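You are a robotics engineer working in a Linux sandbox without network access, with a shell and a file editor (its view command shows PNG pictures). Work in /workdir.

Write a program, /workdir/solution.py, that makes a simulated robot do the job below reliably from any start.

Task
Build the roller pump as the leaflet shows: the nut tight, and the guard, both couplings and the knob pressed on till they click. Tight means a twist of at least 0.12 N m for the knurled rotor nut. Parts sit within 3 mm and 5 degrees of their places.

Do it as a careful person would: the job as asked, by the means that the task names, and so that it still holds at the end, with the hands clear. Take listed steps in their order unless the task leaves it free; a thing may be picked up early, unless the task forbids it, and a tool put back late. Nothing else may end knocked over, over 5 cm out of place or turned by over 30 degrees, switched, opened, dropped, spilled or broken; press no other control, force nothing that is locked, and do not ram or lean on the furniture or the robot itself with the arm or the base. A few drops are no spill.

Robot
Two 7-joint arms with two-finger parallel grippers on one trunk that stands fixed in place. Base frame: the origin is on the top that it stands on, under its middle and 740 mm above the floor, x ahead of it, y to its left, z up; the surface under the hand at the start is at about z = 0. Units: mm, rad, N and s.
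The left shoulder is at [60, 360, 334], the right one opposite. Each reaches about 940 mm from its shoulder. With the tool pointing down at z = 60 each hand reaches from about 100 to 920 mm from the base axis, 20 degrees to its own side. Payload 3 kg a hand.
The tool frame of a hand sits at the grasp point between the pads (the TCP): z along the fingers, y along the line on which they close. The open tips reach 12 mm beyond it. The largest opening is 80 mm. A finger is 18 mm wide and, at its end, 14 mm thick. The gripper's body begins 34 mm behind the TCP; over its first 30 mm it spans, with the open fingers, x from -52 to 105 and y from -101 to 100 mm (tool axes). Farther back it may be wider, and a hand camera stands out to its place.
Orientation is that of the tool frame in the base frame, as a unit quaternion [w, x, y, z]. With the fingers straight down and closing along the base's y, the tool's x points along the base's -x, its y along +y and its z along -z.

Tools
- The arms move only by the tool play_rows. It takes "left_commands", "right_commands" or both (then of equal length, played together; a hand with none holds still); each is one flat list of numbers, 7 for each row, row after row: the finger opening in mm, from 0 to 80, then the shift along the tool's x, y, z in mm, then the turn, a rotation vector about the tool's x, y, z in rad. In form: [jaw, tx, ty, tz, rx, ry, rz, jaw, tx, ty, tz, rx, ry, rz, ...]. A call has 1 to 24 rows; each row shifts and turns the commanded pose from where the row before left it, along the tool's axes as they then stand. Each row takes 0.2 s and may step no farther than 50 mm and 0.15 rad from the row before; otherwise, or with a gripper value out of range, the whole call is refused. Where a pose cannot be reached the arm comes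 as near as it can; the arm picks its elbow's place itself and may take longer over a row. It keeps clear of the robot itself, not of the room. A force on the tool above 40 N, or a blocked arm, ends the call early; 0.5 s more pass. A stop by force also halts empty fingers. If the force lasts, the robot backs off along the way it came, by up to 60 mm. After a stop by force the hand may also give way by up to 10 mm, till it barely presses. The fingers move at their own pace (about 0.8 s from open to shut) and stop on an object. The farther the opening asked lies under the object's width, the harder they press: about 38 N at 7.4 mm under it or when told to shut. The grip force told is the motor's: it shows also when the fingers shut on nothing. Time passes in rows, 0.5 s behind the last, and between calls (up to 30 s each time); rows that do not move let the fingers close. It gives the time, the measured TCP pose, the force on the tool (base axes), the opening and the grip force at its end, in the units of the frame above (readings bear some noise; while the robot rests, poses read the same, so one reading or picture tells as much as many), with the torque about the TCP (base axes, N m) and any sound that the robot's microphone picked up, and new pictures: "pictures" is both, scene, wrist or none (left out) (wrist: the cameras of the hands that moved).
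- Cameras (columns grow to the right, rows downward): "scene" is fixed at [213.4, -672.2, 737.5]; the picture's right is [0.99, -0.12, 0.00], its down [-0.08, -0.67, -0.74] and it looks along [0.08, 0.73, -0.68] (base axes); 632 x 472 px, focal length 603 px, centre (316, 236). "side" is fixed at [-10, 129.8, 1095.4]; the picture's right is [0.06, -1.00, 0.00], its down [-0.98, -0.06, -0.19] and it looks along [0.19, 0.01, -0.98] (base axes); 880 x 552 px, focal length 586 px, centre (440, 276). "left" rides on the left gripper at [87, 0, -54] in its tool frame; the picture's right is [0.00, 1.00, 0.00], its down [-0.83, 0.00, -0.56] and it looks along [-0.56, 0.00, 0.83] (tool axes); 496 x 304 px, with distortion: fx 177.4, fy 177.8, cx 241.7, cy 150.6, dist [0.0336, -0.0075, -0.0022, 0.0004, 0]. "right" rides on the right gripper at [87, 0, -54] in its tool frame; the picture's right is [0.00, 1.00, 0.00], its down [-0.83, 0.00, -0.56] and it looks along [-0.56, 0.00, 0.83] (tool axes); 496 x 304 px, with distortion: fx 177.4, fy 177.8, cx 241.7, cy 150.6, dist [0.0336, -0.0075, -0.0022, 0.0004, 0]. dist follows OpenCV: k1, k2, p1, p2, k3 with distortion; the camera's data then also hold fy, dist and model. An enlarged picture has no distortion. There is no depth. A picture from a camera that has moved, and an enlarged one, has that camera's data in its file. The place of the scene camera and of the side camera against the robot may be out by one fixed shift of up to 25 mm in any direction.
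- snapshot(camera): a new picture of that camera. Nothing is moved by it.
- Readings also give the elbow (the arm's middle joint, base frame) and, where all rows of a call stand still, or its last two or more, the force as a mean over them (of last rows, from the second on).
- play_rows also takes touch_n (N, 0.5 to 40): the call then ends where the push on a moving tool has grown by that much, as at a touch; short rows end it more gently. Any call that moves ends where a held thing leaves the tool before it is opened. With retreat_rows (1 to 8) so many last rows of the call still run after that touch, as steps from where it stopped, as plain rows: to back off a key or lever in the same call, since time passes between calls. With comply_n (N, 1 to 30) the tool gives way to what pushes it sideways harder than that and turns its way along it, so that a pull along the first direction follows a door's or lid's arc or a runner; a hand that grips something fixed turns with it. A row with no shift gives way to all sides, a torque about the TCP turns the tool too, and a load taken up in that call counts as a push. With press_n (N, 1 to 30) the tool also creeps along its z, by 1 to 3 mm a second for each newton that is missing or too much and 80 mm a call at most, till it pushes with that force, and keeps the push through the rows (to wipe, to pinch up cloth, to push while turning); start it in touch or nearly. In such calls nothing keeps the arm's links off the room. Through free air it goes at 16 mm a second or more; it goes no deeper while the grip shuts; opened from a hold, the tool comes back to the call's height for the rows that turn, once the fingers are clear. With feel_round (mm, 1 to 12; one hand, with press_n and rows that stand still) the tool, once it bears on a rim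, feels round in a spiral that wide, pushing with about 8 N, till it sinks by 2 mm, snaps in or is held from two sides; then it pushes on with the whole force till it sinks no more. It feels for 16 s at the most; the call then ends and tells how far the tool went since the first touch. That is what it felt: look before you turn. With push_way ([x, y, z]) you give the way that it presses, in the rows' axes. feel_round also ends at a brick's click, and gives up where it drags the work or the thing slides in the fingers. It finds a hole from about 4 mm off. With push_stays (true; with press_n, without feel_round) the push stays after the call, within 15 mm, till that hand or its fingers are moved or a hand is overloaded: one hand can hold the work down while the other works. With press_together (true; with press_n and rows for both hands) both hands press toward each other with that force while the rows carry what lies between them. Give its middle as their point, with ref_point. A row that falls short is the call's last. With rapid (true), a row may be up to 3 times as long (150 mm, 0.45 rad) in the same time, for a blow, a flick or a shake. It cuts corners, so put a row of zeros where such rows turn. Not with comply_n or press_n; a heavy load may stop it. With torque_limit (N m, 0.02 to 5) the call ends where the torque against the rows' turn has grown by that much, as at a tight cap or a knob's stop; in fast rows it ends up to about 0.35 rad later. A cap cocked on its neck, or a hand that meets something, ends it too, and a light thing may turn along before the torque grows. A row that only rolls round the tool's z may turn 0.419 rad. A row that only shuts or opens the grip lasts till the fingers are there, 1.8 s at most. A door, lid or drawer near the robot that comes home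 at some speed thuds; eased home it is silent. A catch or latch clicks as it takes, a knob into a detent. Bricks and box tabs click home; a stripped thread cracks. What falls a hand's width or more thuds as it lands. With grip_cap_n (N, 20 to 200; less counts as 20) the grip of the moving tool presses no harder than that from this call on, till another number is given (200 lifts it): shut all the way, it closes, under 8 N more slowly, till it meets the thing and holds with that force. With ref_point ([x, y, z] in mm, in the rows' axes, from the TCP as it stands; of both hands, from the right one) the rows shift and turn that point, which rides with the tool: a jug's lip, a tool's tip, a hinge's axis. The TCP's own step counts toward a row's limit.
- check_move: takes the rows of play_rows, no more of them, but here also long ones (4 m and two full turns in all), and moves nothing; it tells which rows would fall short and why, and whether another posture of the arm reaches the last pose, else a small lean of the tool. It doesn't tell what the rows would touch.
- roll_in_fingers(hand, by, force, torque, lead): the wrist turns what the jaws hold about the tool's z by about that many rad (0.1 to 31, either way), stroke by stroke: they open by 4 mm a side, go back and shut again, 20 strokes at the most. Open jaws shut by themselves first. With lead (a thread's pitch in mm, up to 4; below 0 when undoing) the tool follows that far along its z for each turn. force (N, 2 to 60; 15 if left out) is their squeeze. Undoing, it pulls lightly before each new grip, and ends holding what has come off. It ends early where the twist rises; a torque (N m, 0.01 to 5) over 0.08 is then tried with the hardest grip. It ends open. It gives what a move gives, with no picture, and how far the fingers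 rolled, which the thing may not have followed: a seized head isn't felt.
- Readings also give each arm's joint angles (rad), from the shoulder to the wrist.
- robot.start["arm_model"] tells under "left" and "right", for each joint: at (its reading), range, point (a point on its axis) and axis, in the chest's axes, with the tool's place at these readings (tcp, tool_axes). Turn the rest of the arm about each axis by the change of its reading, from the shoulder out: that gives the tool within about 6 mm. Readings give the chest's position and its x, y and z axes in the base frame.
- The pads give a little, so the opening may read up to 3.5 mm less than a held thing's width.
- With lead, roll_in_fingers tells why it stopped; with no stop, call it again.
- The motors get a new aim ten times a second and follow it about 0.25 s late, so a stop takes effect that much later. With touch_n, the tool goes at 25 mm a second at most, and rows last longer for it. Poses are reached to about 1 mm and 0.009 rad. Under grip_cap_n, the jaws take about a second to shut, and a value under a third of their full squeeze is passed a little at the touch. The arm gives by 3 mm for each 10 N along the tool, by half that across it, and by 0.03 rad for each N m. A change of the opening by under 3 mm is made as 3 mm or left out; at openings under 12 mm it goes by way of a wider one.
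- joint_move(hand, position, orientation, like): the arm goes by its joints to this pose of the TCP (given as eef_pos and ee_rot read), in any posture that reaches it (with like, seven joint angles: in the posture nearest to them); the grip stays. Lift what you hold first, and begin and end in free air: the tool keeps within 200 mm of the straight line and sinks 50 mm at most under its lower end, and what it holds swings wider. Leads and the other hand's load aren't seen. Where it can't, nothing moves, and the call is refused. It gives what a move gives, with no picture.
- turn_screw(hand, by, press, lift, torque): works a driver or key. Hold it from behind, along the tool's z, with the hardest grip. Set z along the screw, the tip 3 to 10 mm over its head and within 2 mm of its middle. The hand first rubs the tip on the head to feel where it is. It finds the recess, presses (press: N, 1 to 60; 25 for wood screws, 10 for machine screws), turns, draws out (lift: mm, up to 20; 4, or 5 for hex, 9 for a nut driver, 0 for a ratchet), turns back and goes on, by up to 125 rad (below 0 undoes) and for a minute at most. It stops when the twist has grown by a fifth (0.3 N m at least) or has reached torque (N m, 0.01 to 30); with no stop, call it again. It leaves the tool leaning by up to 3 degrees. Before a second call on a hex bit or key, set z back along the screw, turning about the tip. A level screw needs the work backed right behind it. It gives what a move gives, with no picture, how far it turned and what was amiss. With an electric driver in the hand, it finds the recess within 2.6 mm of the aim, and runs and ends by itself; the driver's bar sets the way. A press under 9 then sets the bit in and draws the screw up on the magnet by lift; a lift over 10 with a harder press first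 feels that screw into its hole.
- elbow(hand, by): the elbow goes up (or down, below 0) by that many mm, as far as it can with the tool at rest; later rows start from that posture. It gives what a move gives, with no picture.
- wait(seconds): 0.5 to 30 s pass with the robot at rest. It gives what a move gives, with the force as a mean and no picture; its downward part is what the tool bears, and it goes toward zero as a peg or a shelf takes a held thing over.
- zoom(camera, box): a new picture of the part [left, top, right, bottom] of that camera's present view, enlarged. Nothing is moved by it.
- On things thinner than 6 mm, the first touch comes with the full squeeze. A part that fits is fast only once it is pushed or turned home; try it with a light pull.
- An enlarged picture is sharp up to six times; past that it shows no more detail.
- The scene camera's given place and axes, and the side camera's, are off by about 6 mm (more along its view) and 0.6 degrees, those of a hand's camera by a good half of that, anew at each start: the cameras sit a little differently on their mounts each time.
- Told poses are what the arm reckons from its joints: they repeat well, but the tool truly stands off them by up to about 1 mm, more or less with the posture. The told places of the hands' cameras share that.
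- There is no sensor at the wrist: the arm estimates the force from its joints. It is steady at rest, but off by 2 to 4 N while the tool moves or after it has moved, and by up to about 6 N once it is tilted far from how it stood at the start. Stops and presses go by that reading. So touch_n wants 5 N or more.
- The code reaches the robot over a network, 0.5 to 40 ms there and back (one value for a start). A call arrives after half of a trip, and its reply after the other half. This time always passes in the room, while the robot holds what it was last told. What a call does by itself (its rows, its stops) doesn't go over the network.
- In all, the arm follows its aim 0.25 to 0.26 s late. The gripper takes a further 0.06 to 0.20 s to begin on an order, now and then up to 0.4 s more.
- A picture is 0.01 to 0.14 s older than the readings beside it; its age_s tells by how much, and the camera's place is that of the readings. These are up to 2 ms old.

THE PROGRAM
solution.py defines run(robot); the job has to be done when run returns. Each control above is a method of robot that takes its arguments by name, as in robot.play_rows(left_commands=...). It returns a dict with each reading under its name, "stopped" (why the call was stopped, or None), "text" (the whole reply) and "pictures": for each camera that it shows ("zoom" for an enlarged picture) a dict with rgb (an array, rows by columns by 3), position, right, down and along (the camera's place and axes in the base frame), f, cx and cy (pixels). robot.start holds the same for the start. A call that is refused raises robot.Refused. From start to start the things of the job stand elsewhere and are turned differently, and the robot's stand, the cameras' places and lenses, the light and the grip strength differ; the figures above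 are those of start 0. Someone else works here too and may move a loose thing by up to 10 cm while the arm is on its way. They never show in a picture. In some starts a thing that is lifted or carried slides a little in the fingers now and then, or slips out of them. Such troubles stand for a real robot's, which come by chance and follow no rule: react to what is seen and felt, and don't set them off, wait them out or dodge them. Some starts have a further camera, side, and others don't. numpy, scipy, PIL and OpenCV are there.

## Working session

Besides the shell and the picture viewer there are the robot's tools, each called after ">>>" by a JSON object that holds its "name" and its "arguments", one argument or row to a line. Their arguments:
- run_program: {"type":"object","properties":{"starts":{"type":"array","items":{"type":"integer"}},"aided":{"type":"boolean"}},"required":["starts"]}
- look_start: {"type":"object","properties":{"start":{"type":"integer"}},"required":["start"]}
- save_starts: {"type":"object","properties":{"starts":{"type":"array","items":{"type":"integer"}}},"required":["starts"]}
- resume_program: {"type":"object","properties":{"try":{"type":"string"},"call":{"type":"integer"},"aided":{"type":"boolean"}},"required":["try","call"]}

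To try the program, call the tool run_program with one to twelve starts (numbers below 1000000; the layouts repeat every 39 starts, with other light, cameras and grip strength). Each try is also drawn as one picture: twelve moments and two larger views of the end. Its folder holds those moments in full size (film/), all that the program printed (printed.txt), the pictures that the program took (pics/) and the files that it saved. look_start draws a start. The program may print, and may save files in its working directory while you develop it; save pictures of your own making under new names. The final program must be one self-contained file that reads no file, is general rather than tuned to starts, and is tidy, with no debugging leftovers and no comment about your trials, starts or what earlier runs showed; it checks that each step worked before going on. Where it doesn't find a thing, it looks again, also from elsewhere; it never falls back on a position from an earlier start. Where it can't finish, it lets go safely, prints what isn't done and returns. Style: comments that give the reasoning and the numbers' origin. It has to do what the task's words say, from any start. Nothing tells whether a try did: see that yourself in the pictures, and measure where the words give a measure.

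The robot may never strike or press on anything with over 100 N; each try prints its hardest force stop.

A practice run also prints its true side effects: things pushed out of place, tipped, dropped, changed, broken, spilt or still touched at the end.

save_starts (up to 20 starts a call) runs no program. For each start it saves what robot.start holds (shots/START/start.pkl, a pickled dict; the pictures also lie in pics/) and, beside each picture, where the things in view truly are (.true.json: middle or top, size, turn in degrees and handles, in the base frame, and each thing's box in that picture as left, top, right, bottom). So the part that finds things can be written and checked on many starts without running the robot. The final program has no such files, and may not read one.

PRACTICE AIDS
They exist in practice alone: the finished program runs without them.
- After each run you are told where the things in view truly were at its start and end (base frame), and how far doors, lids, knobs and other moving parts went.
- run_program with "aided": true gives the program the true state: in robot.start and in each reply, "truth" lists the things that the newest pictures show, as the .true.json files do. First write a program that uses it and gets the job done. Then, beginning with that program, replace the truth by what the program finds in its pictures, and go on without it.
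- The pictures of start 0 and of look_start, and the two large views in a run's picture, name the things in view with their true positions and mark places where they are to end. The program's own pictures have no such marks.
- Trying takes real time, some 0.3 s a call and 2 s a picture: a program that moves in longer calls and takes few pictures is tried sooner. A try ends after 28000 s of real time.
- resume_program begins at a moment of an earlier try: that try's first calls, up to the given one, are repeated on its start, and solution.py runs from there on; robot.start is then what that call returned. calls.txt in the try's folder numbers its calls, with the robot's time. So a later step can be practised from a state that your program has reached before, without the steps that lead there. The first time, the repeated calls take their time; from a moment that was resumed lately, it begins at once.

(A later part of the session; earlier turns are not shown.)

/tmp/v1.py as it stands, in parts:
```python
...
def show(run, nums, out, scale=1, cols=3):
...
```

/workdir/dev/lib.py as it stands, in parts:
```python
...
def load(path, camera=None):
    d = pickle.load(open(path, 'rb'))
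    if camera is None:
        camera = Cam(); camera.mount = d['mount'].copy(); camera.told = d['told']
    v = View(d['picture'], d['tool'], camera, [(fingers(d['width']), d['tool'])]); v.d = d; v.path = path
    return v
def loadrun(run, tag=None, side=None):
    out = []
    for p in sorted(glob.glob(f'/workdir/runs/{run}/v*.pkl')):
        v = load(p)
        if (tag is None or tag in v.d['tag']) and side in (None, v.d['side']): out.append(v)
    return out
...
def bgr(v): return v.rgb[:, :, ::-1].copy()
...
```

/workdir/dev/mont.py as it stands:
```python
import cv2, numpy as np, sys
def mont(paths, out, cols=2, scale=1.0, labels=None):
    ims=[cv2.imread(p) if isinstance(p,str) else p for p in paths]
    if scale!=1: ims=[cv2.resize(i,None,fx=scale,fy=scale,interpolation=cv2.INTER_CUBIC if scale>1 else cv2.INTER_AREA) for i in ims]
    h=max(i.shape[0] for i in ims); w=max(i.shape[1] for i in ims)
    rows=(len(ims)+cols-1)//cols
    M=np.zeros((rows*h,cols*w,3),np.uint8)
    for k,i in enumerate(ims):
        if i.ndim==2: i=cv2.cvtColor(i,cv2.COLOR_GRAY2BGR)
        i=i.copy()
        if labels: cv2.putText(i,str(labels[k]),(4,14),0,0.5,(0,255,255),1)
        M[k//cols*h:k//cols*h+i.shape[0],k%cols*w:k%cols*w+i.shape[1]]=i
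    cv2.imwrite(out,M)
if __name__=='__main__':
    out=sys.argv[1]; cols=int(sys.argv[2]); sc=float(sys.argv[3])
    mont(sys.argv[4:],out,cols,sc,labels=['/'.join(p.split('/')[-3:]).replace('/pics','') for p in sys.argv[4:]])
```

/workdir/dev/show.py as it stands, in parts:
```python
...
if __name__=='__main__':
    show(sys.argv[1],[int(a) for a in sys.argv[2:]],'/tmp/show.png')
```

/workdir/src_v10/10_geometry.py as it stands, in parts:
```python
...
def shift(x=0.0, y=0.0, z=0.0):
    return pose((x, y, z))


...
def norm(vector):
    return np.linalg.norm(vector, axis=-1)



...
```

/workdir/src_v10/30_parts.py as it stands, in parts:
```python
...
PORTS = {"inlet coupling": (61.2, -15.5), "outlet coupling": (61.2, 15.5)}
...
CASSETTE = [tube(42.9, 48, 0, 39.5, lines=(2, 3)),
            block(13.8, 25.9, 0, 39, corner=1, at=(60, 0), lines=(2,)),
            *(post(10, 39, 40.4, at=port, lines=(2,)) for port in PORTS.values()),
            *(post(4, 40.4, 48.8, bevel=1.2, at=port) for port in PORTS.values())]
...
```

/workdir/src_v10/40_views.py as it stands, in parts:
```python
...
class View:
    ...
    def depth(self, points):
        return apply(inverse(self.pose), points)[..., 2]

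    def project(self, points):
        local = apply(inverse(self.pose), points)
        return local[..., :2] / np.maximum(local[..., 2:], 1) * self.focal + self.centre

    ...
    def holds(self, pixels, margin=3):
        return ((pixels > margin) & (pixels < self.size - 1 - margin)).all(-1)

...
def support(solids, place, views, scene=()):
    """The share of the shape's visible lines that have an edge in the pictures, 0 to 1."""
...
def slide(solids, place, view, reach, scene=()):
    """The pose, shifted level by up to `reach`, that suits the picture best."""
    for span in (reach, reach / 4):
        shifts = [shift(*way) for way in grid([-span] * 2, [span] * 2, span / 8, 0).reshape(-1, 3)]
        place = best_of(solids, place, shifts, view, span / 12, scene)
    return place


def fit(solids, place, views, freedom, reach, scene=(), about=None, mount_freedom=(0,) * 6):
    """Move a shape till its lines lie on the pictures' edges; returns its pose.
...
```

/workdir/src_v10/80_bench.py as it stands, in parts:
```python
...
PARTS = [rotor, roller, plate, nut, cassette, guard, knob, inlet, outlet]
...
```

```bash
cd /workdir; awk '/v84\]/{f=1} f' runs/054_start81/log.txt | cut -c1-260 | grep -v "   go " | head -60; cat runs/054_start81/printed.txt; ls runs/054_start81/film
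```

```text
[732s v84] loose kno534,-245:1.00 nut145,-78:1.00 pla190,171:0.93 gua248,-421:0.92 cas402,-100:0.83 inl343,16L:0.76 out259,-232L:0.63 kno272,488U:0.51 kno279,475L:0.43 nut277,597U:0.42
[732s v84]   plan right 2.49 2.94 [190.18 170.57   4.  ] [274.97 -27.83  74.01] 48 0.00 0.00
[732s v84]    swing left 0.00 0.00 2
[752s v85]   hover [-0.34  0.18  0.  ] 0.98
[757s v86]   down [-0.08 -0.17 -0.31] [1.0, 0.98] [0.07 0.14 0.3 ]
[758s v86]   gripped 47.20 [ 0.47  0.86  0.8   2.1  -1.07  0.67 -1.91]
[767s v86]     #370 play_rows [274.6, -28.6, 126.3] stop 23 (right hand): the held thing left the tool
[767s v86]   MISHAP the plate slipped out of the fingers
[768s v86] plate
[768s v86]    swing right 32.90 0.00 3
[783s v91]    swing left 0.00 0.00 2
[804s v96] loose kno534,-245:1.00 nut145,-79:1.00 gua248,-421:0.92 cas401,-101:0.83 inl343,15L:0.75 out259,-232L:0.66 kno274,488U:0.46 kno433,-112L:0.45 nut277,597U:0.42 nut436,542U:0.42
[804s v96]    swing right 0.00 0.00 2
[827s v101]    swing left 0.00 0.00 3
[864s v106] loose kno534,-245:1.00 nut145,-79:1.00 gua248,-421:0.92 cas402,-101:0.88 out259,-232L:0.86 inl343,15L:0.75 nut360,451:0.66 kno274,488U:0.46 kno433,-112L:0.45 nut277,597U:0.42 nut436,542U:0.42
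[864s v106]    swing right 0.00 0.00 3
[892s v111]    swing left 0.00 0.00 2
[945s v116] loose kno534,-245:1.00 nut145,-79:1.00 gua248,-421:0.92 cas402,-101:0.88 out259,-232L:0.86 inl343,15L:0.75 nut360,451:0.66 kno276,478L:0.60 kno359,522:0.52 out437,549L:0.47 kno433,-112L:0.45 kno279,493:0.45 nut277,597U:0.42
[945s v116]    swing right 0.00 0.00 2
[976s v121]    swing left 0.00 0.00 2
[1028s v126] loose kno534,-245:1.00 nut145,-79:1.00 gua248,-421:0.92 cas402,-100:0.89 out259,-232L:0.86 inl343,15L:0.75 nut360,451:0.66 kno276,478L:0.60 kno359,522:0.52 out437,549L:0.47 kno433,-112L:0.45 kno279,493:0.45 nut277,597U:0.42
[1028s v126]    swing right 0.00 0.00 2
Trying again: the rotor was not between the fingers.
Trying again: the plate slipped out of the fingers.
Stopped: no plate was found that could be taken. Not fitted: plate, nut, cassette, guard, knob, outlet coupling, inlet coupling.
00_0s.png
01_25s.png
02_50s.png
03_97s.png
04_124s.png
05_169s.png
06_237s.png
07_297s.png
08_369s.png
09_462s.png
10_574s.png
11_702s.png
```

```bash
cd /workdir; export OMP_NUM_THREADS=1; cat > /tmp/t3.py <<'EOF'
exec(open('/workdir/dev/lib.py').read())
for d in sorted(glob.glob('runs/05[014]_start*')):
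    if not os.path.exists(d+'/state11.pkl'): continue
    st=pickle.load(open(d+'/state11.pkl','rb'))
    cas=[p for nm,p,s in st['built'] if nm=='cassette'][0]
    kinds={k.name:k for k in [base,*PARTS]}
    last=None
    for p in sorted(glob.glob(d+'/v*.pkl'))[-60:]:
        dd=pickle.load(open(p,'rb'))
        if dd['tag'] not in ('check outlet coupling','check inlet coupling','gate outlet coupling','gate inlet coupling'): continue
        if dd['tag'].startswith('check') and last==dd['tag']: continue
        last=dd['tag']
        v=load(p); b=st['base'][0 if v.d['side']=='left' else 1]
        kind=kinds[dd['tag'].split(' ',1)[1]]
        scene=[(kinds[n].solids,b@q) for n,q,s in st['built'] if n not in('cassette',kind.name) and not (kind is outlet and n=='inlet coupling')]
        P=b@cas; seat=shift(*PORTS[kind.name],40.4)
        gate=dd['tag'].startswith('gate')
        old=dd['place'] if gate else shift(*(dd['place'][:3,3]-(P@seat)[:3,3]))@P
        sc2=scene+[(kind.solids,v.tool@dd['hold'] if gate else P@seat)]
        t=time.time()
        places=[fit(CASSETTE,s,[v],(0.7,0.7,0.3,0,0,0.003),1.5,sc2) for s in (old,slide(CASSETTE,old,v,3,sc2))]
        sup=[support(CASSETTE,q,[v],sc2) for q in places]
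        flag='  <<<' if norm((places[0]-places[1])[:3,3])>0.6 else ''
        if not gate: print('    ',end='')
        print(d[5:],p[-8:-4],dd['tag'][:9],*[(q-P)[:3,3] for q in places],np.round(sup,2),f'{time.time()-t:.2f}',flag)
EOF
python3 /tmp/t3.py > /tmp/t3.txt; grep -c . /tmp/t3.txt; grep -B2 -A2 "<<<" /tmp/t3.txt
```

```text
108
050_start41 v090 gate outl [ 0.64 -0.91 -0.06] [ 0.89 -1.61 -0.02] [0.59 0.62] 0.16   <<<
050_start41 v091 gate outl [ 0.87 -1.31 -0.08] [ 0.87 -1.32 -0.07] [0.6 0.6] 0.16 
    050_start41 v092 check out [ 0.75 -1.4  -0.01] [ 0.7  -1.39 -0.02] [0.69 0.7 ] 0.20 
--
050_start41 v132 gate inle [ 0.62 -0.6   0.04] [ 0.65 -0.58  0.07] [0.57 0.57] 0.13 
    050_start41 v133 check inl [ 0.49 -0.91  0.14] [ 0.46 -0.94  0.09] [0.61 0.6 ] 0.14 
050_start43 v102 gate outl [-0.34  0.05  0.26] [-0.75  0.86  0.14] [0.61 0.62] 0.17   <<<
050_start43 v103 gate outl [-0.32  0.07  0.44] [-1.76  0.57  0.32] [0.56 0.57] 0.17   <<<
    050_start43 v104 check out [-0.13 -0.3   0.37] [ 0.11 -0.39  0.46] [0.62 0.62] 0.22 
050_start43 v119 gate inle [ 0.36 -0.49  0.01] [ 0.4  -0.52  0.02] [0.92 0.92] 0.16 
050_start43 v120 gate inle [ 0.48 -0.7   0.06] [ 0.5  -0.71  0.05] [0.83 0.84] 0.14 
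    050_start43 v121 check inl [ 0.29 -1.18  0.01] [ 0.28 -1.19  0.02] [0.78 0.79] 0.20 
050_start44 v114 gate outl [-0.43 -0.28  0.13] [-1.12 -0.29  0.03] [0.5  0.51] 0.18   <<<
050_start44 v115 gate outl [-0.22 -0.26  0.07] [ 0.37 -0.87  0.17] [0.55 0.59] 0.18   <<<
    050_start44 v116 check out [-0.13 -0.74 -0.06] [ 0.05 -0.93  0.04] [0.5 0.5] 0.22 
050_start44 v143 gate inle [ 0.45 -0.88  0.06] [ 0.45 -1.06 -0.  ] [0.6 0.6] 0.12 
--
    050_start44 v145 check inl [-0.03 -0.33  0.07] [-0.1  -0.32  0.04] [0.54 0.52] 0.15 
050_start54 v114 gate outl [-0.07  0.13  0.16] [-0.07  0.13  0.16] [0.73 0.73] 0.17 
050_start54 v115 gate outl [-0.02  0.12  0.04] [ 0.46 -0.29  0.  ] [0.7  0.73] 0.12   <<<
    050_start54 v116 check out [-0.2   0.11  0.21] [-2.63  0.72  0.04] [0.64 0.58] 0.20   <<<
050_start54 v131 gate inle [ 0.4  -0.46 -0.02] [ 0.52 -0.5  -0.03] [0.64 0.62] 0.19 
050_start54 v132 gate inle [ 0.51 -0.37 -0.03] [ 0.58 -0.34 -0.05] [0.69 0.72] 0.18 
--
050_start62 v144 gate inle [-0.1   1.29  0.13] [-0.11  1.29  0.14] [0.67 0.67] 0.21 
    050_start62 v145 check inl [-0.11  1.43  0.11] [-0.09  1.44  0.09] [0.63 0.63] 0.20 
050_start70 v104 gate outl [0.32 0.68 0.03] [-1.55  2.01 -0.11] [0.63 0.65] 0.17   <<<
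050_start70 v105 gate outl [ 0.24  0.95 -0.13] [-0.48  1.38 -0.11] [0.68 0.69] 0.12   <<<
    050_start70 v106 check out [ 0.07  1.09 -0.12] [-0.76  1.45 -0.31] [0.66 0.66] 0.21   <<<
050_start70 v121 gate inle [0.44 1.24 0.01] [0.68 1.36 0.03] [0.64 0.61] 0.14 
050_start70 v122 gate inle [0.4  1.07 0.04] [0.4  1.06 0.04] [0.8  0.79] 0.14 
    050_start70 v123 check inl [0.42 1.02 0.06] [-0.43 -1.19  0.13] [0.23 0.79] 0.20   <<<
050_start71 v090 gate outl [-0.08  0.61  0.34] [-0.57  1.4   0.19] [0.58 0.56] 0.17   <<<
050_start71 v091 gate outl [-0.01  0.7   0.58] [-2.51  1.3   0.35] [0.55 0.53] 0.17   <<<
    050_start71 v092 check out [-0.07  0.77  0.63] [-0.2   0.84  0.58] [0.53 0.52] 0.20 
050_start71 v107 gate inle [0.04 0.21 0.02] [0.05 0.21 0.02] [0.8 0.8] 0.15 
--
050_start75 v084 gate inle [ 0.11 -1.06  0.02] [ 0.13 -1.07  0.01] [0.87 0.87] 0.14 
    050_start75 v085 check inl [ 0.11 -1.18  0.09] [ 0.12 -1.19  0.09] [0.82 0.82] 0.19 
050_start85 v090 gate outl [-0.4  -0.53  0.23] [-1.37 -0.26  0.08] [0.6  0.56] 0.17   <<<
050_start85 v091 gate outl [-0.47 -0.82  0.43] [-2.31 -0.38  0.32] [0.63 0.63] 0.17   <<<
    050_start85 v092 check out [-0.16 -1.08  0.23] [ 0.52 -1.43  0.28] [0.54 0.59] 0.20   <<<
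050_start85 v118 gate inle [-0.17 -1.18 -0.06] [-0.21 -1.29 -0.03] [0.71 0.69] 0.18 
050_start85 v119 gate inle [-0.41 -1.37 -0.09] [ 0.17 -1.44 -0.06] [0.56 0.56] 0.18 
    050_start85 v120 check inl [-0.22 -1.2  -0.03] [-0.15 -1.19 -0.08] [0.78 0.77] 0.20 
051_start54 v115 gate outl [-0.04 -0.13  0.07] [ 0.09 -0.31  0.07] [0.67 0.69] 0.16 
051_start54 v116 gate outl [ 0.05 -0.34  0.2 ] [ 0.99 -1.01  0.13] [0.74 0.75] 0.12   <<<
    051_start54 v117 check out [-0.22 -0.28  0.41] [-3.14  0.45  0.21] [0.54 0.55] 0.20   <<<
051_start54 v132 gate inle [ 0.68 -0.72  0.01] [ 0.74 -0.76  0.01] [0.87 0.89] 0.14 
051_start54 v133 gate inle [ 0.61 -0.72  0.03] [ 0.61 -0.73  0.03] [0.87 0.87] 0.14 
--
    051_start58 v104 check out [ 0.09 -1.43  0.48] [-0.01 -1.37  0.49] [0.79 0.79] 0.13 
051_start58 v119 gate inle [-0.46 -0.97 -0.01] [-0.37 -1.28  0.01] [0.51 0.71] 0.16 
051_start58 v120 gate inle [-0.71 -0.67 -0.05] [-0.18 -1.51 -0.01] [0.58 0.86] 0.15   <<<
    051_start58 v121 check inl [-0.77 -1.62 -0.02] [-0.77 -1.64  0.01] [0.82 0.81] 0.19 
054_start78 v125 gate outl [-0.19 -0.27  0.1 ] [-1.06  0.17  0.05] [0.65 0.64] 0.16   <<<
054_start78 v126 gate outl [-0.23 -0.44  0.27] [ 0.12 -0.67  0.26] [0.74 0.74] 0.12 
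    054_start78 v127 check out [-0.19 -0.92  0.18] [ 0.05 -1.08  0.25] [0.67 0.66] 0.20 
--
    054_start78 v144 check inl [ 0.46 -1.27  0.01] [ 0.46 -1.28  0.02] [0.82 0.82] 0.20 
054_start79 v114 gate outl [ 0.2  -0.26  0.01] [ 0.37 -0.42  0.05] [0.53 0.53] 0.17 
054_start79 v115 gate outl [ 0.23 -0.23  0.28] [-2.31  0.36  0.15] [0.56 0.52] 0.18   <<<
    054_start79 v116 check out [ 0.21 -0.81  0.26] [ 0.4  -0.97  0.34] [0.5  0.52] 0.22 
054_start79 v143 gate inle [ 0.22 -0.78  0.08] [ 0.15 -1.   -0.01] [0.51 0.53] 0.11 
--
054_start86 v218 gate inle [-0.12  0.81 -0.09] [-0.12  0.95 -0.04] [0.56 0.56] 0.11 
054_start86 v219 gate inle [ 0.35  1.24 -0.2 ] [ 0.42  1.29 -0.17] [0.39 0.4 ] 0.13 
    054_start86 v220 check inl [ 0.09  1.15 -0.17] [ 0.09 -0.95 -0.19] [0.13 0.52] 0.14   <<<
054_start87 v117 gate outl [-0.52 -0.33  0.15] [-1.15 -0.34  0.08] [0.5  0.53] 0.18   <<<
054_start87 v118 gate outl [-0.6  -0.5   0.22] [-1.92 -0.54  0.13] [0.58 0.59] 0.18   <<<
    054_start87 v119 check out [-0.55 -0.85  0.07] [-0.24 -1.12  0.2 ] [0.51 0.49] 0.21 
054_start87 v134 gate inle [ 0.09 -0.88  0.1 ] [-0.02 -1.12  0.01] [0.57 0.57] 0.12 
```

```bash
cd /workdir; export OMP_NUM_THREADS=1; cat > /tmp/t4.py <<'EOF'
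exec(open('/workdir/dev/lib.py').read())
ims=[]
for v in loadrun('054_start81','seek')[-40:]:
    u=v.project(np.array([264,18,64.]))
    if v.holds(u,30) and v.depth(np.array([264,18,64.]))>0 and v.focal>250:
        x,y=u.astype(int); im=bgr(v); im=cv2.copyMakeBorder(im,80,80,80,80,0)[y:y+160,x:x+160]
        im=cv2.resize(im,None,fx=2.5,fy=2.5,interpolation=cv2.INTER_CUBIC); cv2.putText(im,v.path[-8:-4],(5,15),0,0.5,(255,255,255),1); ims.append(im)
ims=ims[:8]; ims+=[ims[0]*0]*(8-len(ims))
cv2.imwrite('/tmp/show.png',np.vstack([np.hstack(ims[:4]),np.hstack(ims[4:])]))
EOF
python3 /tmp/t4.py
```

```text
(no output)
```

View /tmp/show.png

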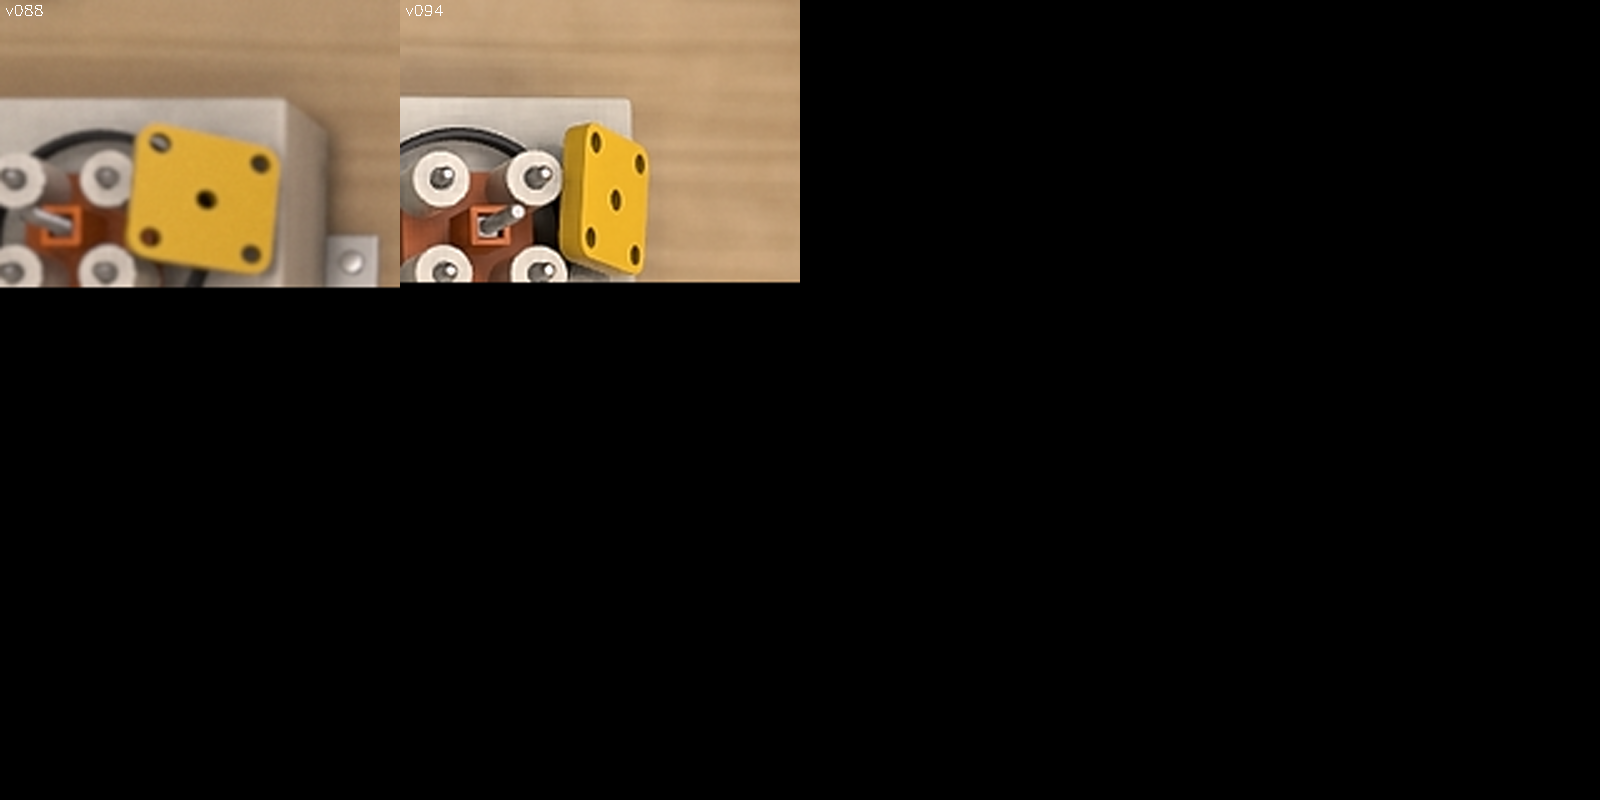

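```bash
cd /workdir
cat src/10_geometry.py src/20_shapes.py; cat dev/resume.py dev/sub.py
```

```text
# ---------------------------------------------------------------------------------------------
# Poses: 4 x 4 matrices, lengths in mm
# ---------------------------------------------------------------------------------------------

UP = np.array([0.0, 0.0, 1.0])


def pose(position=(0, 0, 0), axes=None):
    matrix = np.eye(4)
    matrix[:3, 3] = position
    if axes is not None:
        matrix[:3, :3] = axes
    return matrix


def shift(x=0.0, y=0.0, z=0.0):
    return pose((x, y, z))


def turn(x=0.0, y=0.0, z=0.0):
    """A pure turn, given as a rotation vector."""
    return pose(axes=cv2.Rodrigues(np.array([x, y, z], float))[0])


def inverse(matrix):
    return pose(-matrix[:3, :3].T @ matrix[:3, 3], matrix[:3, :3].T)


def apply(matrix, points):
    return np.asarray(points, float) @ matrix[:3, :3].T + matrix[:3, 3]


def apply_each(matrices, points):
    """The points in each of the poses: an array of poses by points by 3."""
    matrices = np.asarray(matrices)
    return points @ matrices[:, :3, :3].transpose(0, 2, 1) + matrices[:, None, :3, 3]


def rotation_vector(matrix):
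    return Rotation.from_matrix(matrix[:3, :3]).as_rotvec()


def heading(matrix):
    """The direction of a pose's x axis, seen from above."""
    return np.arctan2(matrix[1, 0], matrix[0, 0])


def lean(matrix):
    """How far a pose's z axis is from pointing up."""
    return np.arccos(np.clip(matrix[2, 2], -1, 1))


def wrap(angle, period=2 * np.pi):
    return (angle + period / 2) % period - period / 2


def upright(x, y, z=0.0, yaw=0.0):
    return shift(x, y, z) @ turn(z=yaw)


def moved(matrix, step):
    """The pose after a step (shift, rotation vector) along its own axes."""
    return matrix @ shift(*step[:3]) @ turn(*step[3:])


def between(start, path, step, swing):
    """Poses from the start through the path, at most so many mm and rad apart."""
    poses = [start]
    for goal in path:
        here = poses[-1]
        way, angle = goal[:3, 3] - here[:3, 3], rotation_vector(inverse(here) @ goal)
        count = int(max(norm(way) / step, norm(angle) / swing) - 1e-6) + 1
        poses += [shift(*way * k / count) @ here @ turn(*angle * k / count)
                  for k in range(1, count + 1)]
    return poses


def norm(vector):
    return np.linalg.norm(vector, axis=-1)



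def grid(low, high, spacing, height):
    """Level points from corner to corner, as an array of rows (y) by columns (x) by 3."""
    x, y = np.meshgrid(*(np.arange(a, b + 1e-6, spacing) for a, b in zip(low, high)))
    return np.dstack([x, y, np.full(x.shape, float(height))])
# ---------------------------------------------------------------------------------------------
# Shapes: every solid is a profile swept round a point (a turned part) or round a rectangle
# ---------------------------------------------------------------------------------------------

SKIN = 0.7  # how far under its surface the points lie that stand for a solid


class Solid:
    """A profile of (distance from the core, height) corners, swept round the core rectangle.

    The profile runs anticlockwise: out along the bottom, up the outside, in along the top and,
    if it is hollow, down the bore. `lines` are the corners that show as a line even where
    they are not on the outline. A solid that isn't `drawn` only hides what is behind it.
    """

    def __init__(self, profile, at=(0, 0), core=(0, 0), lines=(), drawn=True, opaque=True):
        self.profile = np.array(profile, float)
        self.at, self.core = np.array(at, float), np.array(core, float)
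        self.lines, self.drawn, self.opaque = lines, drawn, opaque
        step = np.roll(self.profile, -1, 0) - self.profile
        self.normals = np.stack([step[:, 1], -step[:, 0]], 1) / norm(step)[:, None]
        self.bore, self.radius = self.profile[:, 0].min() or -np.inf, self.profile[:, 0].max()
        self.low, self.high = self.profile[:, 1].min(), self.profile[:, 1].max()
        # The section as a 0.1 mm grid, worn down by 0.2 mm so that no edge hides itself.
        cells = np.round((self.profile - [0, self.low]) * 10 + 4).astype(np.int32)
        cells[cells[:, 0] == 4, 0] = 0
        self.section = np.zeros(cells.max(0)[::-1] + 5, np.uint8)
        cv2.fillPoly(self.section, [cells], 1)
        self.section = cv2.erode(self.section, np.ones((5, 5), np.uint8)).astype(bool)

    def outward(self, points):
        """Level distance of points from the core."""
        return norm(np.maximum(np.abs(points[..., :2] - self.at) - self.core, 0))

    def distance(self, points):
        """Distance of points from the solid, taken as a plain tube; 0 or less inside."""
        outward = self.outward(points)
        beside = np.maximum(outward - self.radius, self.bore - outward)
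        over = np.maximum(points[..., 2] - self.high, self.low - points[..., 2])
        outside = np.hypot(np.maximum(beside, 0), np.maximum(over, 0))
        return outside + np.minimum(np.maximum(beside, over), 0)

    def hides(self, points, eye):
        """Which of the points lie behind this solid, seen from the eye."""
        ray = eye - points
        ray[np.abs(ray) < 1e-9] = 1e-9
        low = np.append(self.at - self.core - self.radius, self.low)
        high = np.append(self.at + self.core + self.radius, self.high)
        first, second = (low - points) / ray, (high - points) / ray
        enter = np.maximum(np.minimum(first, second).max(1), 0)
        leave = np.minimum(np.maximum(first, second).min(1), 1)
        hidden = enter < leave
        if hidden.any():
            along = np.linspace(enter[hidden], leave[hidden], 40).T[..., None]
            probes = points[hidden, None] + along * ray[hidden, None]
            rows = np.clip((probes[..., 2] - self.low) * 10 + 4.5, 0, len(self.section) - 1)
            columns = np.minimum(self.outward(probes) * 10 + 4.5, self.section.shape[1] - 1)
            hidden[hidden] = self.section[rows.astype(int), columns.astype(int)].any(1)
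        return hidden

    def rim(self, distance, spacing):
        """Points and outward directions round the core, at that distance from it."""
        count = max(2 if self.core.any() else 3, int(distance * np.pi / 2 / spacing + 0.5))
        angle = (np.arange(4 * count) + 0.5) * np.pi / 2 / count
        out = [np.stack([np.cos(angle), np.sin(angle)], 1)]
        feet = [np.sign(out[0]) * self.core]
        for axis in (0, 1):
            count = int(2 * self.core[axis] / spacing)
            for side in (-1, 1):
                foot, way = np.zeros((count, 2)), np.zeros((count, 2))
                foot[:, axis] = ((np.arange(count) + 0.5) * 2 / max(count, 1) - 1) * self.core[axis]
                foot[:, 1 - axis], way[:, 1 - axis] = side * self.core[1 - axis], side
                feet.append(foot)
                out.append(way)
        out = np.vstack(out)
        return self.at + np.vstack(feet) + distance * out, out

    def filling(self):
        """Points just under the solid's outside, which show how far its patch should reach."""
        spacing = max(3.0, (self.radius + self.core.max()) / 8)
        level = self.rim(self.radius - SKIN, spacing)[0]
        heights = np.linspace(self.low + SKIN, self.high - SKIN, 3)
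        return np.vstack([np.column_stack([level, np.full(len(level), z)]) for z in heights])

    def edges(self, eye, spacing):
        """Points and tangents of the lines that the eye would see, if nothing were in the way."""
        def facing(points, out, normal):
            ray = eye - points
            return normal[0] * (ray[:, :2] * out).sum(1) + normal[1] * ray[:, 2] > 0

        found = []
        angle = (np.arange(120) + 0.5) * np.pi / 60
        around = np.stack([np.cos(angle), np.sin(angle)], 1)
        feet = self.at + np.sign(around) * self.core
        for i, (distance, height) in enumerate(self.profile):
            before, after = self.normals[i - 1], self.normals[i]
            if distance > 0:
                level, out = self.rim(distance, spacing)
                points = np.column_stack([level, np.full(len(level), height)])
                one, other = facing(points, out, before), facing(points, out, after)
                convex = before[0] * after[1] - before[1] * after[0] > 0
                keep = one | other if i in self.lines else (one != other) & convex
                tangents = np.column_stack([-out[:, 1], out[:, 0], np.zeros(len(out))])
                found.append((points[keep], tangents[keep], i, out[keep]))  #DEV found.append((points[keep], tangents[keep]))
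            end = self.profile[(i + 1) % len(self.profile)]
            count = int((end[1] - height) / spacing)
            if after[0] > 0 and count > 0:
                starts = np.column_stack([feet + distance * around, np.full(120, height)])
                ends = np.column_stack([feet + end[0] * around, np.full(120, end[1])])
                seen = facing(starts, around, after)
                for k in np.flatnonzero(seen != np.roll(seen, 1)):
                    way = ends[k] - starts[k]
                    points = starts[k] + np.outer((np.arange(count) + 0.5) / count, way)
                    found.append((points, np.tile(way / norm(way), (count, 1)), i + 0.5, np.tile(around[k], (count, 1))))  #DEV found.append((points, np.tile(way / norm(way), (count, 1))))
        return found


def post(radius, low, high, bevel=0.0, **options):
    """A solid cylinder, or with `core` a box, with a bevel round its top."""
    top = [(radius, high - bevel), (radius - bevel, high)] if bevel else [(radius, high)]
    return Solid([(0, low), (radius, low), *top, (0, high)], **options)


def block(half_x, half_y, low, high, corner=0.5, **options):
    return post(corner, low, high, core=(half_x - corner, half_y - corner), **options)


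def tube(inner, outer, low, high, **options):
    return Solid([(inner, low), (outer, low), (outer, high), (inner, high)], **options)


def mark(radius, height, **options):
    """A line on a level face: the rim of a hole or of a patch of colour."""
    profile = [(0, height - 0.2), (radius - 0.2, height - 0.2), (radius, height), (0, height)]
    return Solid(profile, lines=(2,), opaque=False, **options)


def hidden_by(scene, points, eye):
    """Which of the points (base frame) a scene, a list of (solids, pose), hides from the eye."""
    hidden = np.zeros(len(points), bool)
    for solids, place in scene:
        back = inverse(place)
        local, local_eye = apply(back, points), apply(back, eye)
        for solid in solids:
            if solid.opaque:
                hidden |= solid.hides(local, local_eye)
    return hidden




def gap(scene, points):
    """Distance of each point (base frame) from the nearest solid of a scene."""
    nearest = np.full(points.shape[:-1], np.inf)
    for solids, place in scene:
        local = apply(inverse(place), points)
        for solid in solids:
            nearest = np.minimum(nearest, solid.distance(local))
    return nearest
"""resume.py RUN STEP [extra run file]: build solution.py to go on from that step; prints the call number."""
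import sys, pickle, base64, subprocess
run, k = sys.argv[1], int(sys.argv[2])
blob = open(f'/workdir/runs/{run}/state{k:02d}.pkl', 'rb').read()
open('/tmp/_resume.py', 'w').write(f'BLOB = {base64.b64encode(blob)!r}\n' + '''
def run(robot):
    job, k = RESTORE(robot, BLOB)
    try:
        for j in range(k, len(STEPS)):
            CHECKPOINT(job, j)
            job.carry_out(STEPS[j])
    except Unfinished as reason:
        print(reason)
    job.use(None)
''')
subprocess.run(['python3', '/workdir/dev/build.py', 'dev', '/tmp/_resume.py', *sys.argv[3:]])
print('try', run, 'call', pickle.loads(blob)['calls'])
def sub(p,a,b):
    p='/workdir/src/'+p.removesuffix('.py')+'.py' if '/' not in p else p
    s=open(p).read(); assert s.count(a)==1,(p,a,s.count(a)); open(p,'w').write(s.replace(a,b))
def cut(p,a,b,new):
    p='/workdir/src/'+p.removesuffix('.py')+'.py' if '/' not in p else p
    s=open(p).read(); i=s.index(a); j=s.index(b,i) if b else len(s); open(p,'w').write(s[:i]+new+s[j:])
```

```bash
cd /workdir; cat src/60_arm.py; sed -n 1,95p src/70_planning.py
```

```text
# ---------------------------------------------------------------------------------------------
# An arm with its hand and camera
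# ---------------------------------------------------------------------------------------------

DOWN = pose(axes=np.diag([-1.0, 1.0, -1.0]))  # fingers down, camera on the robot's side
TOUCH = 8.0  # N: twice what the force reading is off by in a move
SEATED = 19.0  # N: twice the friction that is left in a push fit after its click


def hand_pose(position, yaw=0.0, tilt=0.0):
    """A tool pose: fingers down, turned by yaw, then leaned so that the camera rises."""
    return shift(*position) @ turn(z=yaw) @ DOWN @ turn(y=tilt)


def picture_axes(picture):
    u, _, v = np.linalg.svd(np.column_stack([picture[k] for k in ("right", "down", "along")]))
    return u @ v


class Camera:
    """A hand camera. `told` is its given pose in the tool frame, `mount` the calibrated one."""

    def __init__(self, picture, tool):
        self.told = inverse(tool) @ pose(picture["position"], picture_axes(picture))
        self.mount = self.told.copy()
        self.matrix = np.array([[picture["f"], 0, picture["cx"]],
                                [0, picture.get("fy", picture["f"]), picture["cy"]], [0, 0, 1]])
        self.distortion = np.array(picture.get("dist", np.zeros(5)), float)
        self.size = np.array(picture["rgb"].shape[1::-1])

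    def box_round(self, points):
        """The smallest box of the picture's shape, inside it, round points in the tool frame."""
        local = apply(inverse(self.mount), points)
        local[:, 2] = np.maximum(local[:, 2], norm(local[:, :2]) / 2)  # keep the lens model valid
        pixels = cv2.projectPoints(local, np.zeros(3), np.zeros(3), self.matrix, self.distortion)
        low, high = pixels[0][:, 0].min(0), pixels[0][:, 0].max(0)
        half = self.size / 2 * np.clip(((high - low) / self.size).max(), 1 / 6, 1)  # sharp to 6 x
        middle = np.clip((low + high) / 2, half, self.size - half)
        return [int(round(edge)) for edge in (*(middle - half), *(middle + half))]


class Arm:
    def __init__(self, robot, side):
        self.robot, self.side, self.outward = robot, side, 1 if side == "left" else -1
        self.linkage = Linkage(robot.start, side)
        self.shoulder = self.linkage.points[0]
        self.wrist_middle = self.linkage.sense * self.linkage.limits[:, 6].mean()
        self.hold = pose()  # the pose of a carried part in the tool frame
        self.clicked = False  # whether a push fit was heard to click, and not to come off since
        self.leeway = 0.0  # how much nearer than usual its plans may come to the robot's frame
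        self.note(robot.start)
        self.aim, self.jaw = self.tool, 80.0
        self.camera = Camera(robot.start["pictures"][side], self.tool)

    def note(self, reply):
        self.reply = reply
        w, x, y, z = reply[f"{self.side}_ee_rot"]
        axes = Rotation.from_quat([x, y, z, w]).as_matrix()
        self.tool = pose(reply[f"{self.side}_eef_pos"], axes)
        self.width = reply[f"{self.side}_gripper_width"]
        self.force = np.array(reply.get(f"{self.side}_mean force", reply[f"{self.side}_force"]))
        self.joints = np.array(reply[f"{self.side}_joint angles"])
        for heard in re.findall("heard:.*", reply.get("text", "")):
            for sound in re.findall("snap|click|pop", heard):
                self.clicked = sound != "pop"

    @staticmethod
    def rows(poses, jaw):
        """The rows that lead from each of the poses to the next."""
        steps = [inverse(a) @ b for a, b in itertools.pairwise(poses)]
        return [[min(jaw, 80), *step[:3, 3], *rotation_vector(step)] for step in steps]

    def commands(self, rows):
        return {f"{self.side}_commands": [float(value) for row in rows for value in row]}

    def play(self, rows, **options):
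        """Play rows, 24 to a call; returns why they were stopped, or None."""
        for first in range(0, len(rows), 24):
            self.note(self.robot.play_rows(**self.commands(rows[first:first + 24]),
                                           pictures="none", **options))
            if self.reply["stopped"]:
                self.aim = self.tool  # after a stop, the next rows start from where the tool is
                break
        return self.reply["stopped"]

    def still(self, count):
        return [[min(self.jaw, 80), 0, 0, 0, 0, 0, 0]] * count

    def move(self, *path, jaw=None, step=40.0, swing=0.14, rest=0, **options):
        """Go through the poses; returns why the move was stopped, or None."""
        self.jaw = self.jaw if jaw is None else jaw
        for _ in range(5):
            poses = between(self.aim, path, step, swing)
            stopped = self.play(self.rows(poses, self.jaw) + self.still(rest), **options)
            if "near the robot's body" not in (stopped or ""):
                break
            # The arm keeps farther from the mast than check_move reckons with. A lower elbow
            # takes it away from there, and the rest of the path can be played.
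            self.note(self.robot.elbow(hand=self.side, by=-40))
            self.aim = self.tool
            reached = np.abs((poses - self.tool) * [100, 100, 100, 1]).sum((1, 2)).argmin()
            path = poses[min(reached + 1, len(poses) - 1):]
        # The aim carries over from call to call, unless the arm was stopped or fell short.
        self.aim = self.tool if stopped or not self.is_at(path[-1], 2.5) else path[-1]
        return stopped

    def ease(self, goal, step=4.0):
        """Go gently near things, stopping at a touch; returns whether the move was stopped.

        The drives stop up to 0.7 mm short, and by the same while they keep their direction, so
        the hand aims off by as much as it missed last time.
        """
        return self.move(shift(*self.aim[:3, 3] - self.tool[:3, 3]) @ goal, step=step, swing=0.05,
                         touch_n=TOUCH)

    def set_jaw(self, jaw):
        self.jaw = jaw
        if self.play(self.still(1)):  # a stop halts the fingers too
            self.play(self.still(1))

    def push(self, force, depth=30):
        """Push straight down, up to that force or by that many mm; then ease off.

        The arm is a spring of 3 to 6 N a millimetre, so lowering its aim by 1 mm at a time raises
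        the force without the overshoot that press_n has on a hard seat.
        """
        for _ in range(depth):
            poses = self.aim, shift(z=-1) @ self.aim
            self.aim = poses[1]
            stopped = self.play(self.rows(poses, self.jaw) + self.still(3))
            note('    push', self.tool[2, 3], self.aim[2, 3], self.force) if force > 10 else 0  #DEV
            if stopped or self.force[2] > (SEATED if self.clicked else force):
                break
        # Some push is left on, since even a small pull draws a fit off again.
        self.move(shift(z=-0.5) @ self.tool, step=2)

    def feel_for_hole(self):
        """Press lightly and feel round in a small spiral, till the part drops on."""
        self.play(self.still(5), press_n=8, feel_round=2,
                  push_way=[float(value) for value in -self.tool[2, :3]])
        pushed = self.tool
        # The aim is left as far below the tool as the arm gives, 0.3 mm for each newton.
        self.aim = pushed if self.reply["stopped"] else shift(z=-0.3 * self.force[2]) @ pushed
        self.move(pushed)

    def roll(self, angle, torque):
        """Screw on what the fingers hold, by that angle or up to that twist; they end open."""
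        self.note(self.robot.roll_in_fingers(hand=self.side, by=angle, torque=torque, lead=1))
        self.aim, self.jaw = self.tool, self.width

    @property
    def lost_load(self):
        return "left the tool" in (self.reply.get("stopped") or "")

    def is_at(self, goal, within):
        error = inverse(goal) @ self.tool
        return norm(error[:3, 3]) < within and norm(rotation_vector(error)) < within / 60

    def reaches(self, path, jaw=None):
        """Whether the arm can go through these poses, clear of the robot itself."""
        rows = self.rows(between(self.aim, path, 1000, 3), self.jaw if jaw is None else jaw)
        try:
            return "fall short" not in self.robot.check_move(**self.commands(rows))["text"]
        except self.robot.Refused:
            return False

    def hop(self, posture):
        """Go by the joints to a posture near the present one; returns whether the arm arrived."""
        goal = self.linkage.tools(posture)
        x, y, z, w = Rotation.from_matrix(goal[:3, :3]).as_quat().tolist()
        try:
            self.note(self.robot.joint_move(hand=self.side, position=goal[:3, 3].tolist(),
                                            orientation=[w, x, y, z], like=posture.tolist()))
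        except self.robot.Refused:
            note('   hop refused', self.side, goal[:3, 3], posture, str(sys.exc_info()[1])[:200])  #DEV
            return False
        note('   hop off', self.joints - posture) if np.abs(self.joints - posture).max() > 0.08 else 0  #DEV
        self.aim = goal if self.is_at(goal, 2.5) else self.tool
        return not self.reply["stopped"] and np.abs(self.joints - posture).max() < 0.3

    def polar(self, tool):
        """A tool pose's distance and bearing from the shoulder, and the wrist's turn in it.

        The last two are what the first and the last joint read, or in the left arm their opposites.
        """
        level = tool[:2, 3] - self.shoulder[:2]
        bearing = np.arctan2(level[1], level[0])
        yaw = np.arctan2(-tool[0, 1], tool[1, 1])
        return norm(level), bearing, self.wrist_middle + wrap(bearing - yaw - self.wrist_middle)

    def way(self, start, goal, height):
        """Poses that lead to the goal: up, round the shoulder at that height, and down again.

        The hand turns the way that keeps the wrist within its range.
        """
        ends = np.array([[*self.polar(end), max(end[2, 3], height)] for end in (start, goal)])
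        _, sweep, twist, _ = ends[1] - ends[0]
        yaw = sweep - twist
        rest = rotation_vector(inverse(turn(z=yaw) @ start) @ goal)
        path = []
        for share in np.linspace(0, 1, 2 + int(max(abs(sweep) / 0.45, abs(yaw) / 1.5))):
            radius, bearing, _, z = ends[0] + share * (ends[1] - ends[0])
            axes = turn(z=share * yaw) @ start @ turn(*share * rest)
            level = self.shoulder[:2] + radius * np.array([np.cos(bearing), np.sin(bearing)])
            level[0] = min(level[0], max(start[0, 3], goal[0, 3], 380))  # short of the leaflet
            path.append(pose((*level, z), axes[:3, :3]))
        return path[int(start[2, 3] >= height):] + [goal] * int(goal[2, 3] < height)

    def look(self, points):
        """An enlarged picture of the region round these points (base frame)."""
        box = self.camera.box_round(apply(inverse(self.tool), points))
        picture = self.robot.zoom(camera=self.side, box=box)["pictures"]["zoom"]
        # A picture's axes are told ten times as finely as the tool's own.
        tool = pose(self.tool[:3, 3], picture_axes(picture) @ self.camera.told[:3, :3].T)
        view = View(picture, tool, self.camera, [(fingers(self.width), tool)])
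        DUMP(self, view, picture)  #DEV
        return view


def fingers(width):
    """The fingers in the tool frame, as far as they hide things from the camera."""
    parts = []
    for side in (-1, 1):
        parts.append(block(9.5, 7.5, -9.5, 12.5, at=(0, side * (width / 2 + 7.3))))
        parts.append(block(12, 12, -38, -9.5, at=(0, side * (width / 2 + 16))))
    return parts


def ball(centre, radius):
    """Six points that stand for a ball, for framing a picture."""
    return np.asarray(centre, float) + radius * np.vstack([np.eye(3), -np.eye(3)])


# ---------------------------------------------------------------------------------------------
# Choosing poses, postures and ways. The robot keeps clear of itself but not of the room, so the
# room is checked here, with the hand and the arm as clusters of balls.
# ---------------------------------------------------------------------------------------------

# Balls as x, y, z (tool frame, jaws shut) and radius. All but the fingers have 2 mm to spare.
FINGER = np.array([(x, y, z, 4) for x in (-5, 0, 5) for y in (4, 10) for z in (8, 2, -4)]
                  + [(x, y, 10.5, 1) for x in (-7.5, 7.5) for y in (1.5, 7, 12.5)]  # sharp edges
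                  + [(0, 14, -16, 12), (0, 17, -29, 12)])
HAND = np.array([*((x, y, z, 22) for x in (-11, 11) for y in np.linspace(-82, 82, 9)
                   for z in (-57, -83)),
                 (92, 0, -62, 22), (62, 0, -80, 20),  # the camera and its bracket
                 (-40, -12, -69, 18), (-40, 12, -69, 18),  # the plug
                 (0, 0, -130, 48), (0, 0, -170, 55), (0, 0, -215, 62), (0, 0, -255, 62)])
RADII = np.concatenate([LINKS[:, 4], HAND[:, 3]])
# The robot refuses a pose that comes nearer than this to the foot or the column of either arm.
KEEP_OFF = ROBOT + [([block(128, 94, 0, 158, corner=85, at=(-33, 0)), post(65, 0, 334)],
                     shift(60, y)) for y in (-360, 360)]
CLUTTER = ([block(2000, 2000, 0, 45)], pose())  # loose things may be anywhere on the table
# An arm stays under the mast's head, and close to the table's rear edge.
BOUNDS = ([block(2000, 2000, 900, 2000), block(500, 2000, 0, 900, at=(-980, 0))], pose())
CHANCE = np.random.default_rng(0)
SCATTER = CHANCE.normal(size=(48, 7)) * np.linspace(0, 1, 48)[:, None] ** 0.5
SEED_SPREAD = np.array([0.7, 0.4, 0.9, 0.2, 0.9, 0.4, 0.6])
TUCKED = np.array([0, -0.4, 0, 2.3, 0, 1.25, 0])  # the hand points down, 430 mm out and 400 mm up
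TOO_MUCH = 30.0  # the strain of a posture that can't be taken


def clearance(tools, opening, scene, load=()):
    """For each tool pose, the least gap from the hand and its load (points) to the scene.

    The opening of the jaws is one for all, or one for each pose.
    """
    tools = np.asarray(tools)
    body = apply_each(tools, HAND[:, :3])
    # Only fingers and load are meant to come down to the table.
    gaps = [np.minimum(gap(scene, body), body[..., 2]) - HAND[:, 3],
            gap(scene, apply_each(tools, np.reshape(load, (-1, 3))))]
    apart = np.reshape(opening, (-1, 1, 1)) / 2 * tools[:, None, :3, 1]
    for side in (-1, 1):
        centres = apply_each(tools, FINGER[:, :3] * [1, side, 1]) + side * apart
        gaps.append(gap(scene, centres) - FINGER[:, 3])
    return np.hstack(gaps).min(1)


def awkwardness(arm, tools):
    """A quick guess at how hard each pose is for the arm, to try the likely ones first."""
    # The arm brings the point 207 mm behind the TCP from 200 to 800 mm from the shoulder.
    wrists = apply_each(tools, np.array([[0, 0, -207]]))[:, 0]
    stretch = norm(wrists - arm.shoulder)
    cost = np.maximum(330 - stretch, 0) / 40 + np.maximum(stretch - 720, 0) / 20
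    cost += np.maximum(-wrists[:, 0], 0) / 20  # the way in behind the mast is narrow
    cost[(stretch < 200) | (stretch > 810)] = np.inf
    twist = np.array([arm.polar(tool)[2] - arm.wrist_middle for tool in tools])
    gaps = (gap(KEEP_OFF, apply_each(tools, HAND[:, :3])) - HAND[:, 3]).min(1) + arm.leeway
    cost[gaps < 0] = np.inf
    return (cost + 0.04 * twist ** 2 + 3 * np.maximum(np.abs(twist) - 2.4, 0)
            + np.maximum(20 - gaps, 0) / 6)


def ranked(arm, tools, opening, scene, extra=0.0):
    """(cost, index) of the tool poses that touch nothing and may be in reach, easiest first."""
    tools = np.asarray(tools)
    costs = awkwardness(arm, tools) + extra
    likely = np.flatnonzero(costs < 25)
    if len(likely) == 0:
        return []
    gaps = clearance(tools[likely], np.broadcast_to(opening, len(costs))[likely], scene)
    costs = costs[likely] + 6 / np.maximum(gaps, 1)
    return sorted((cost, index) for cost, index, room in zip(costs, likely, gaps) if room > 1)


def bulk(arm, postures):
    """For each posture, the centres of the balls of the arm and its hand."""
    return np.hstack([arm.linkage.balls(postures),
                      apply_each(arm.linkage.tools(postures), HAND[:, :3])])


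class Space:
    """An arm among what it has to keep clear of: a scene, the robot's frame and the other arm."""

    def __init__(self, arm, scene, other_arm, opening=80.0, load=()):
        self.arm, self.linkage, self.scene = arm, arm.linkage, [*scene, BOUNDS]
        self.other_arm, self.opening, self.load = other_arm, opening, load

    def clearance(self, tools):
        return clearance(tools, self.opening, [*self.scene, CLUTTER], self.load)

    def gaps(self, postures):
        """For each posture, the least gap from the links to the scene, and that to the robot."""
        balls = bulk(self.arm, postures)
        links = balls[:, ELBOW:len(LINKS)]
        room = np.minimum(gap(self.scene, links), links[..., 2] - 30) - LINKS[ELBOW:, 4]
        # The robot keeps its arms 12 mm apart, and a hand 8 mm from its own upper arm.
        body = cdist(balls.reshape(-1, 3), self.other_arm) - RADII - 12
```

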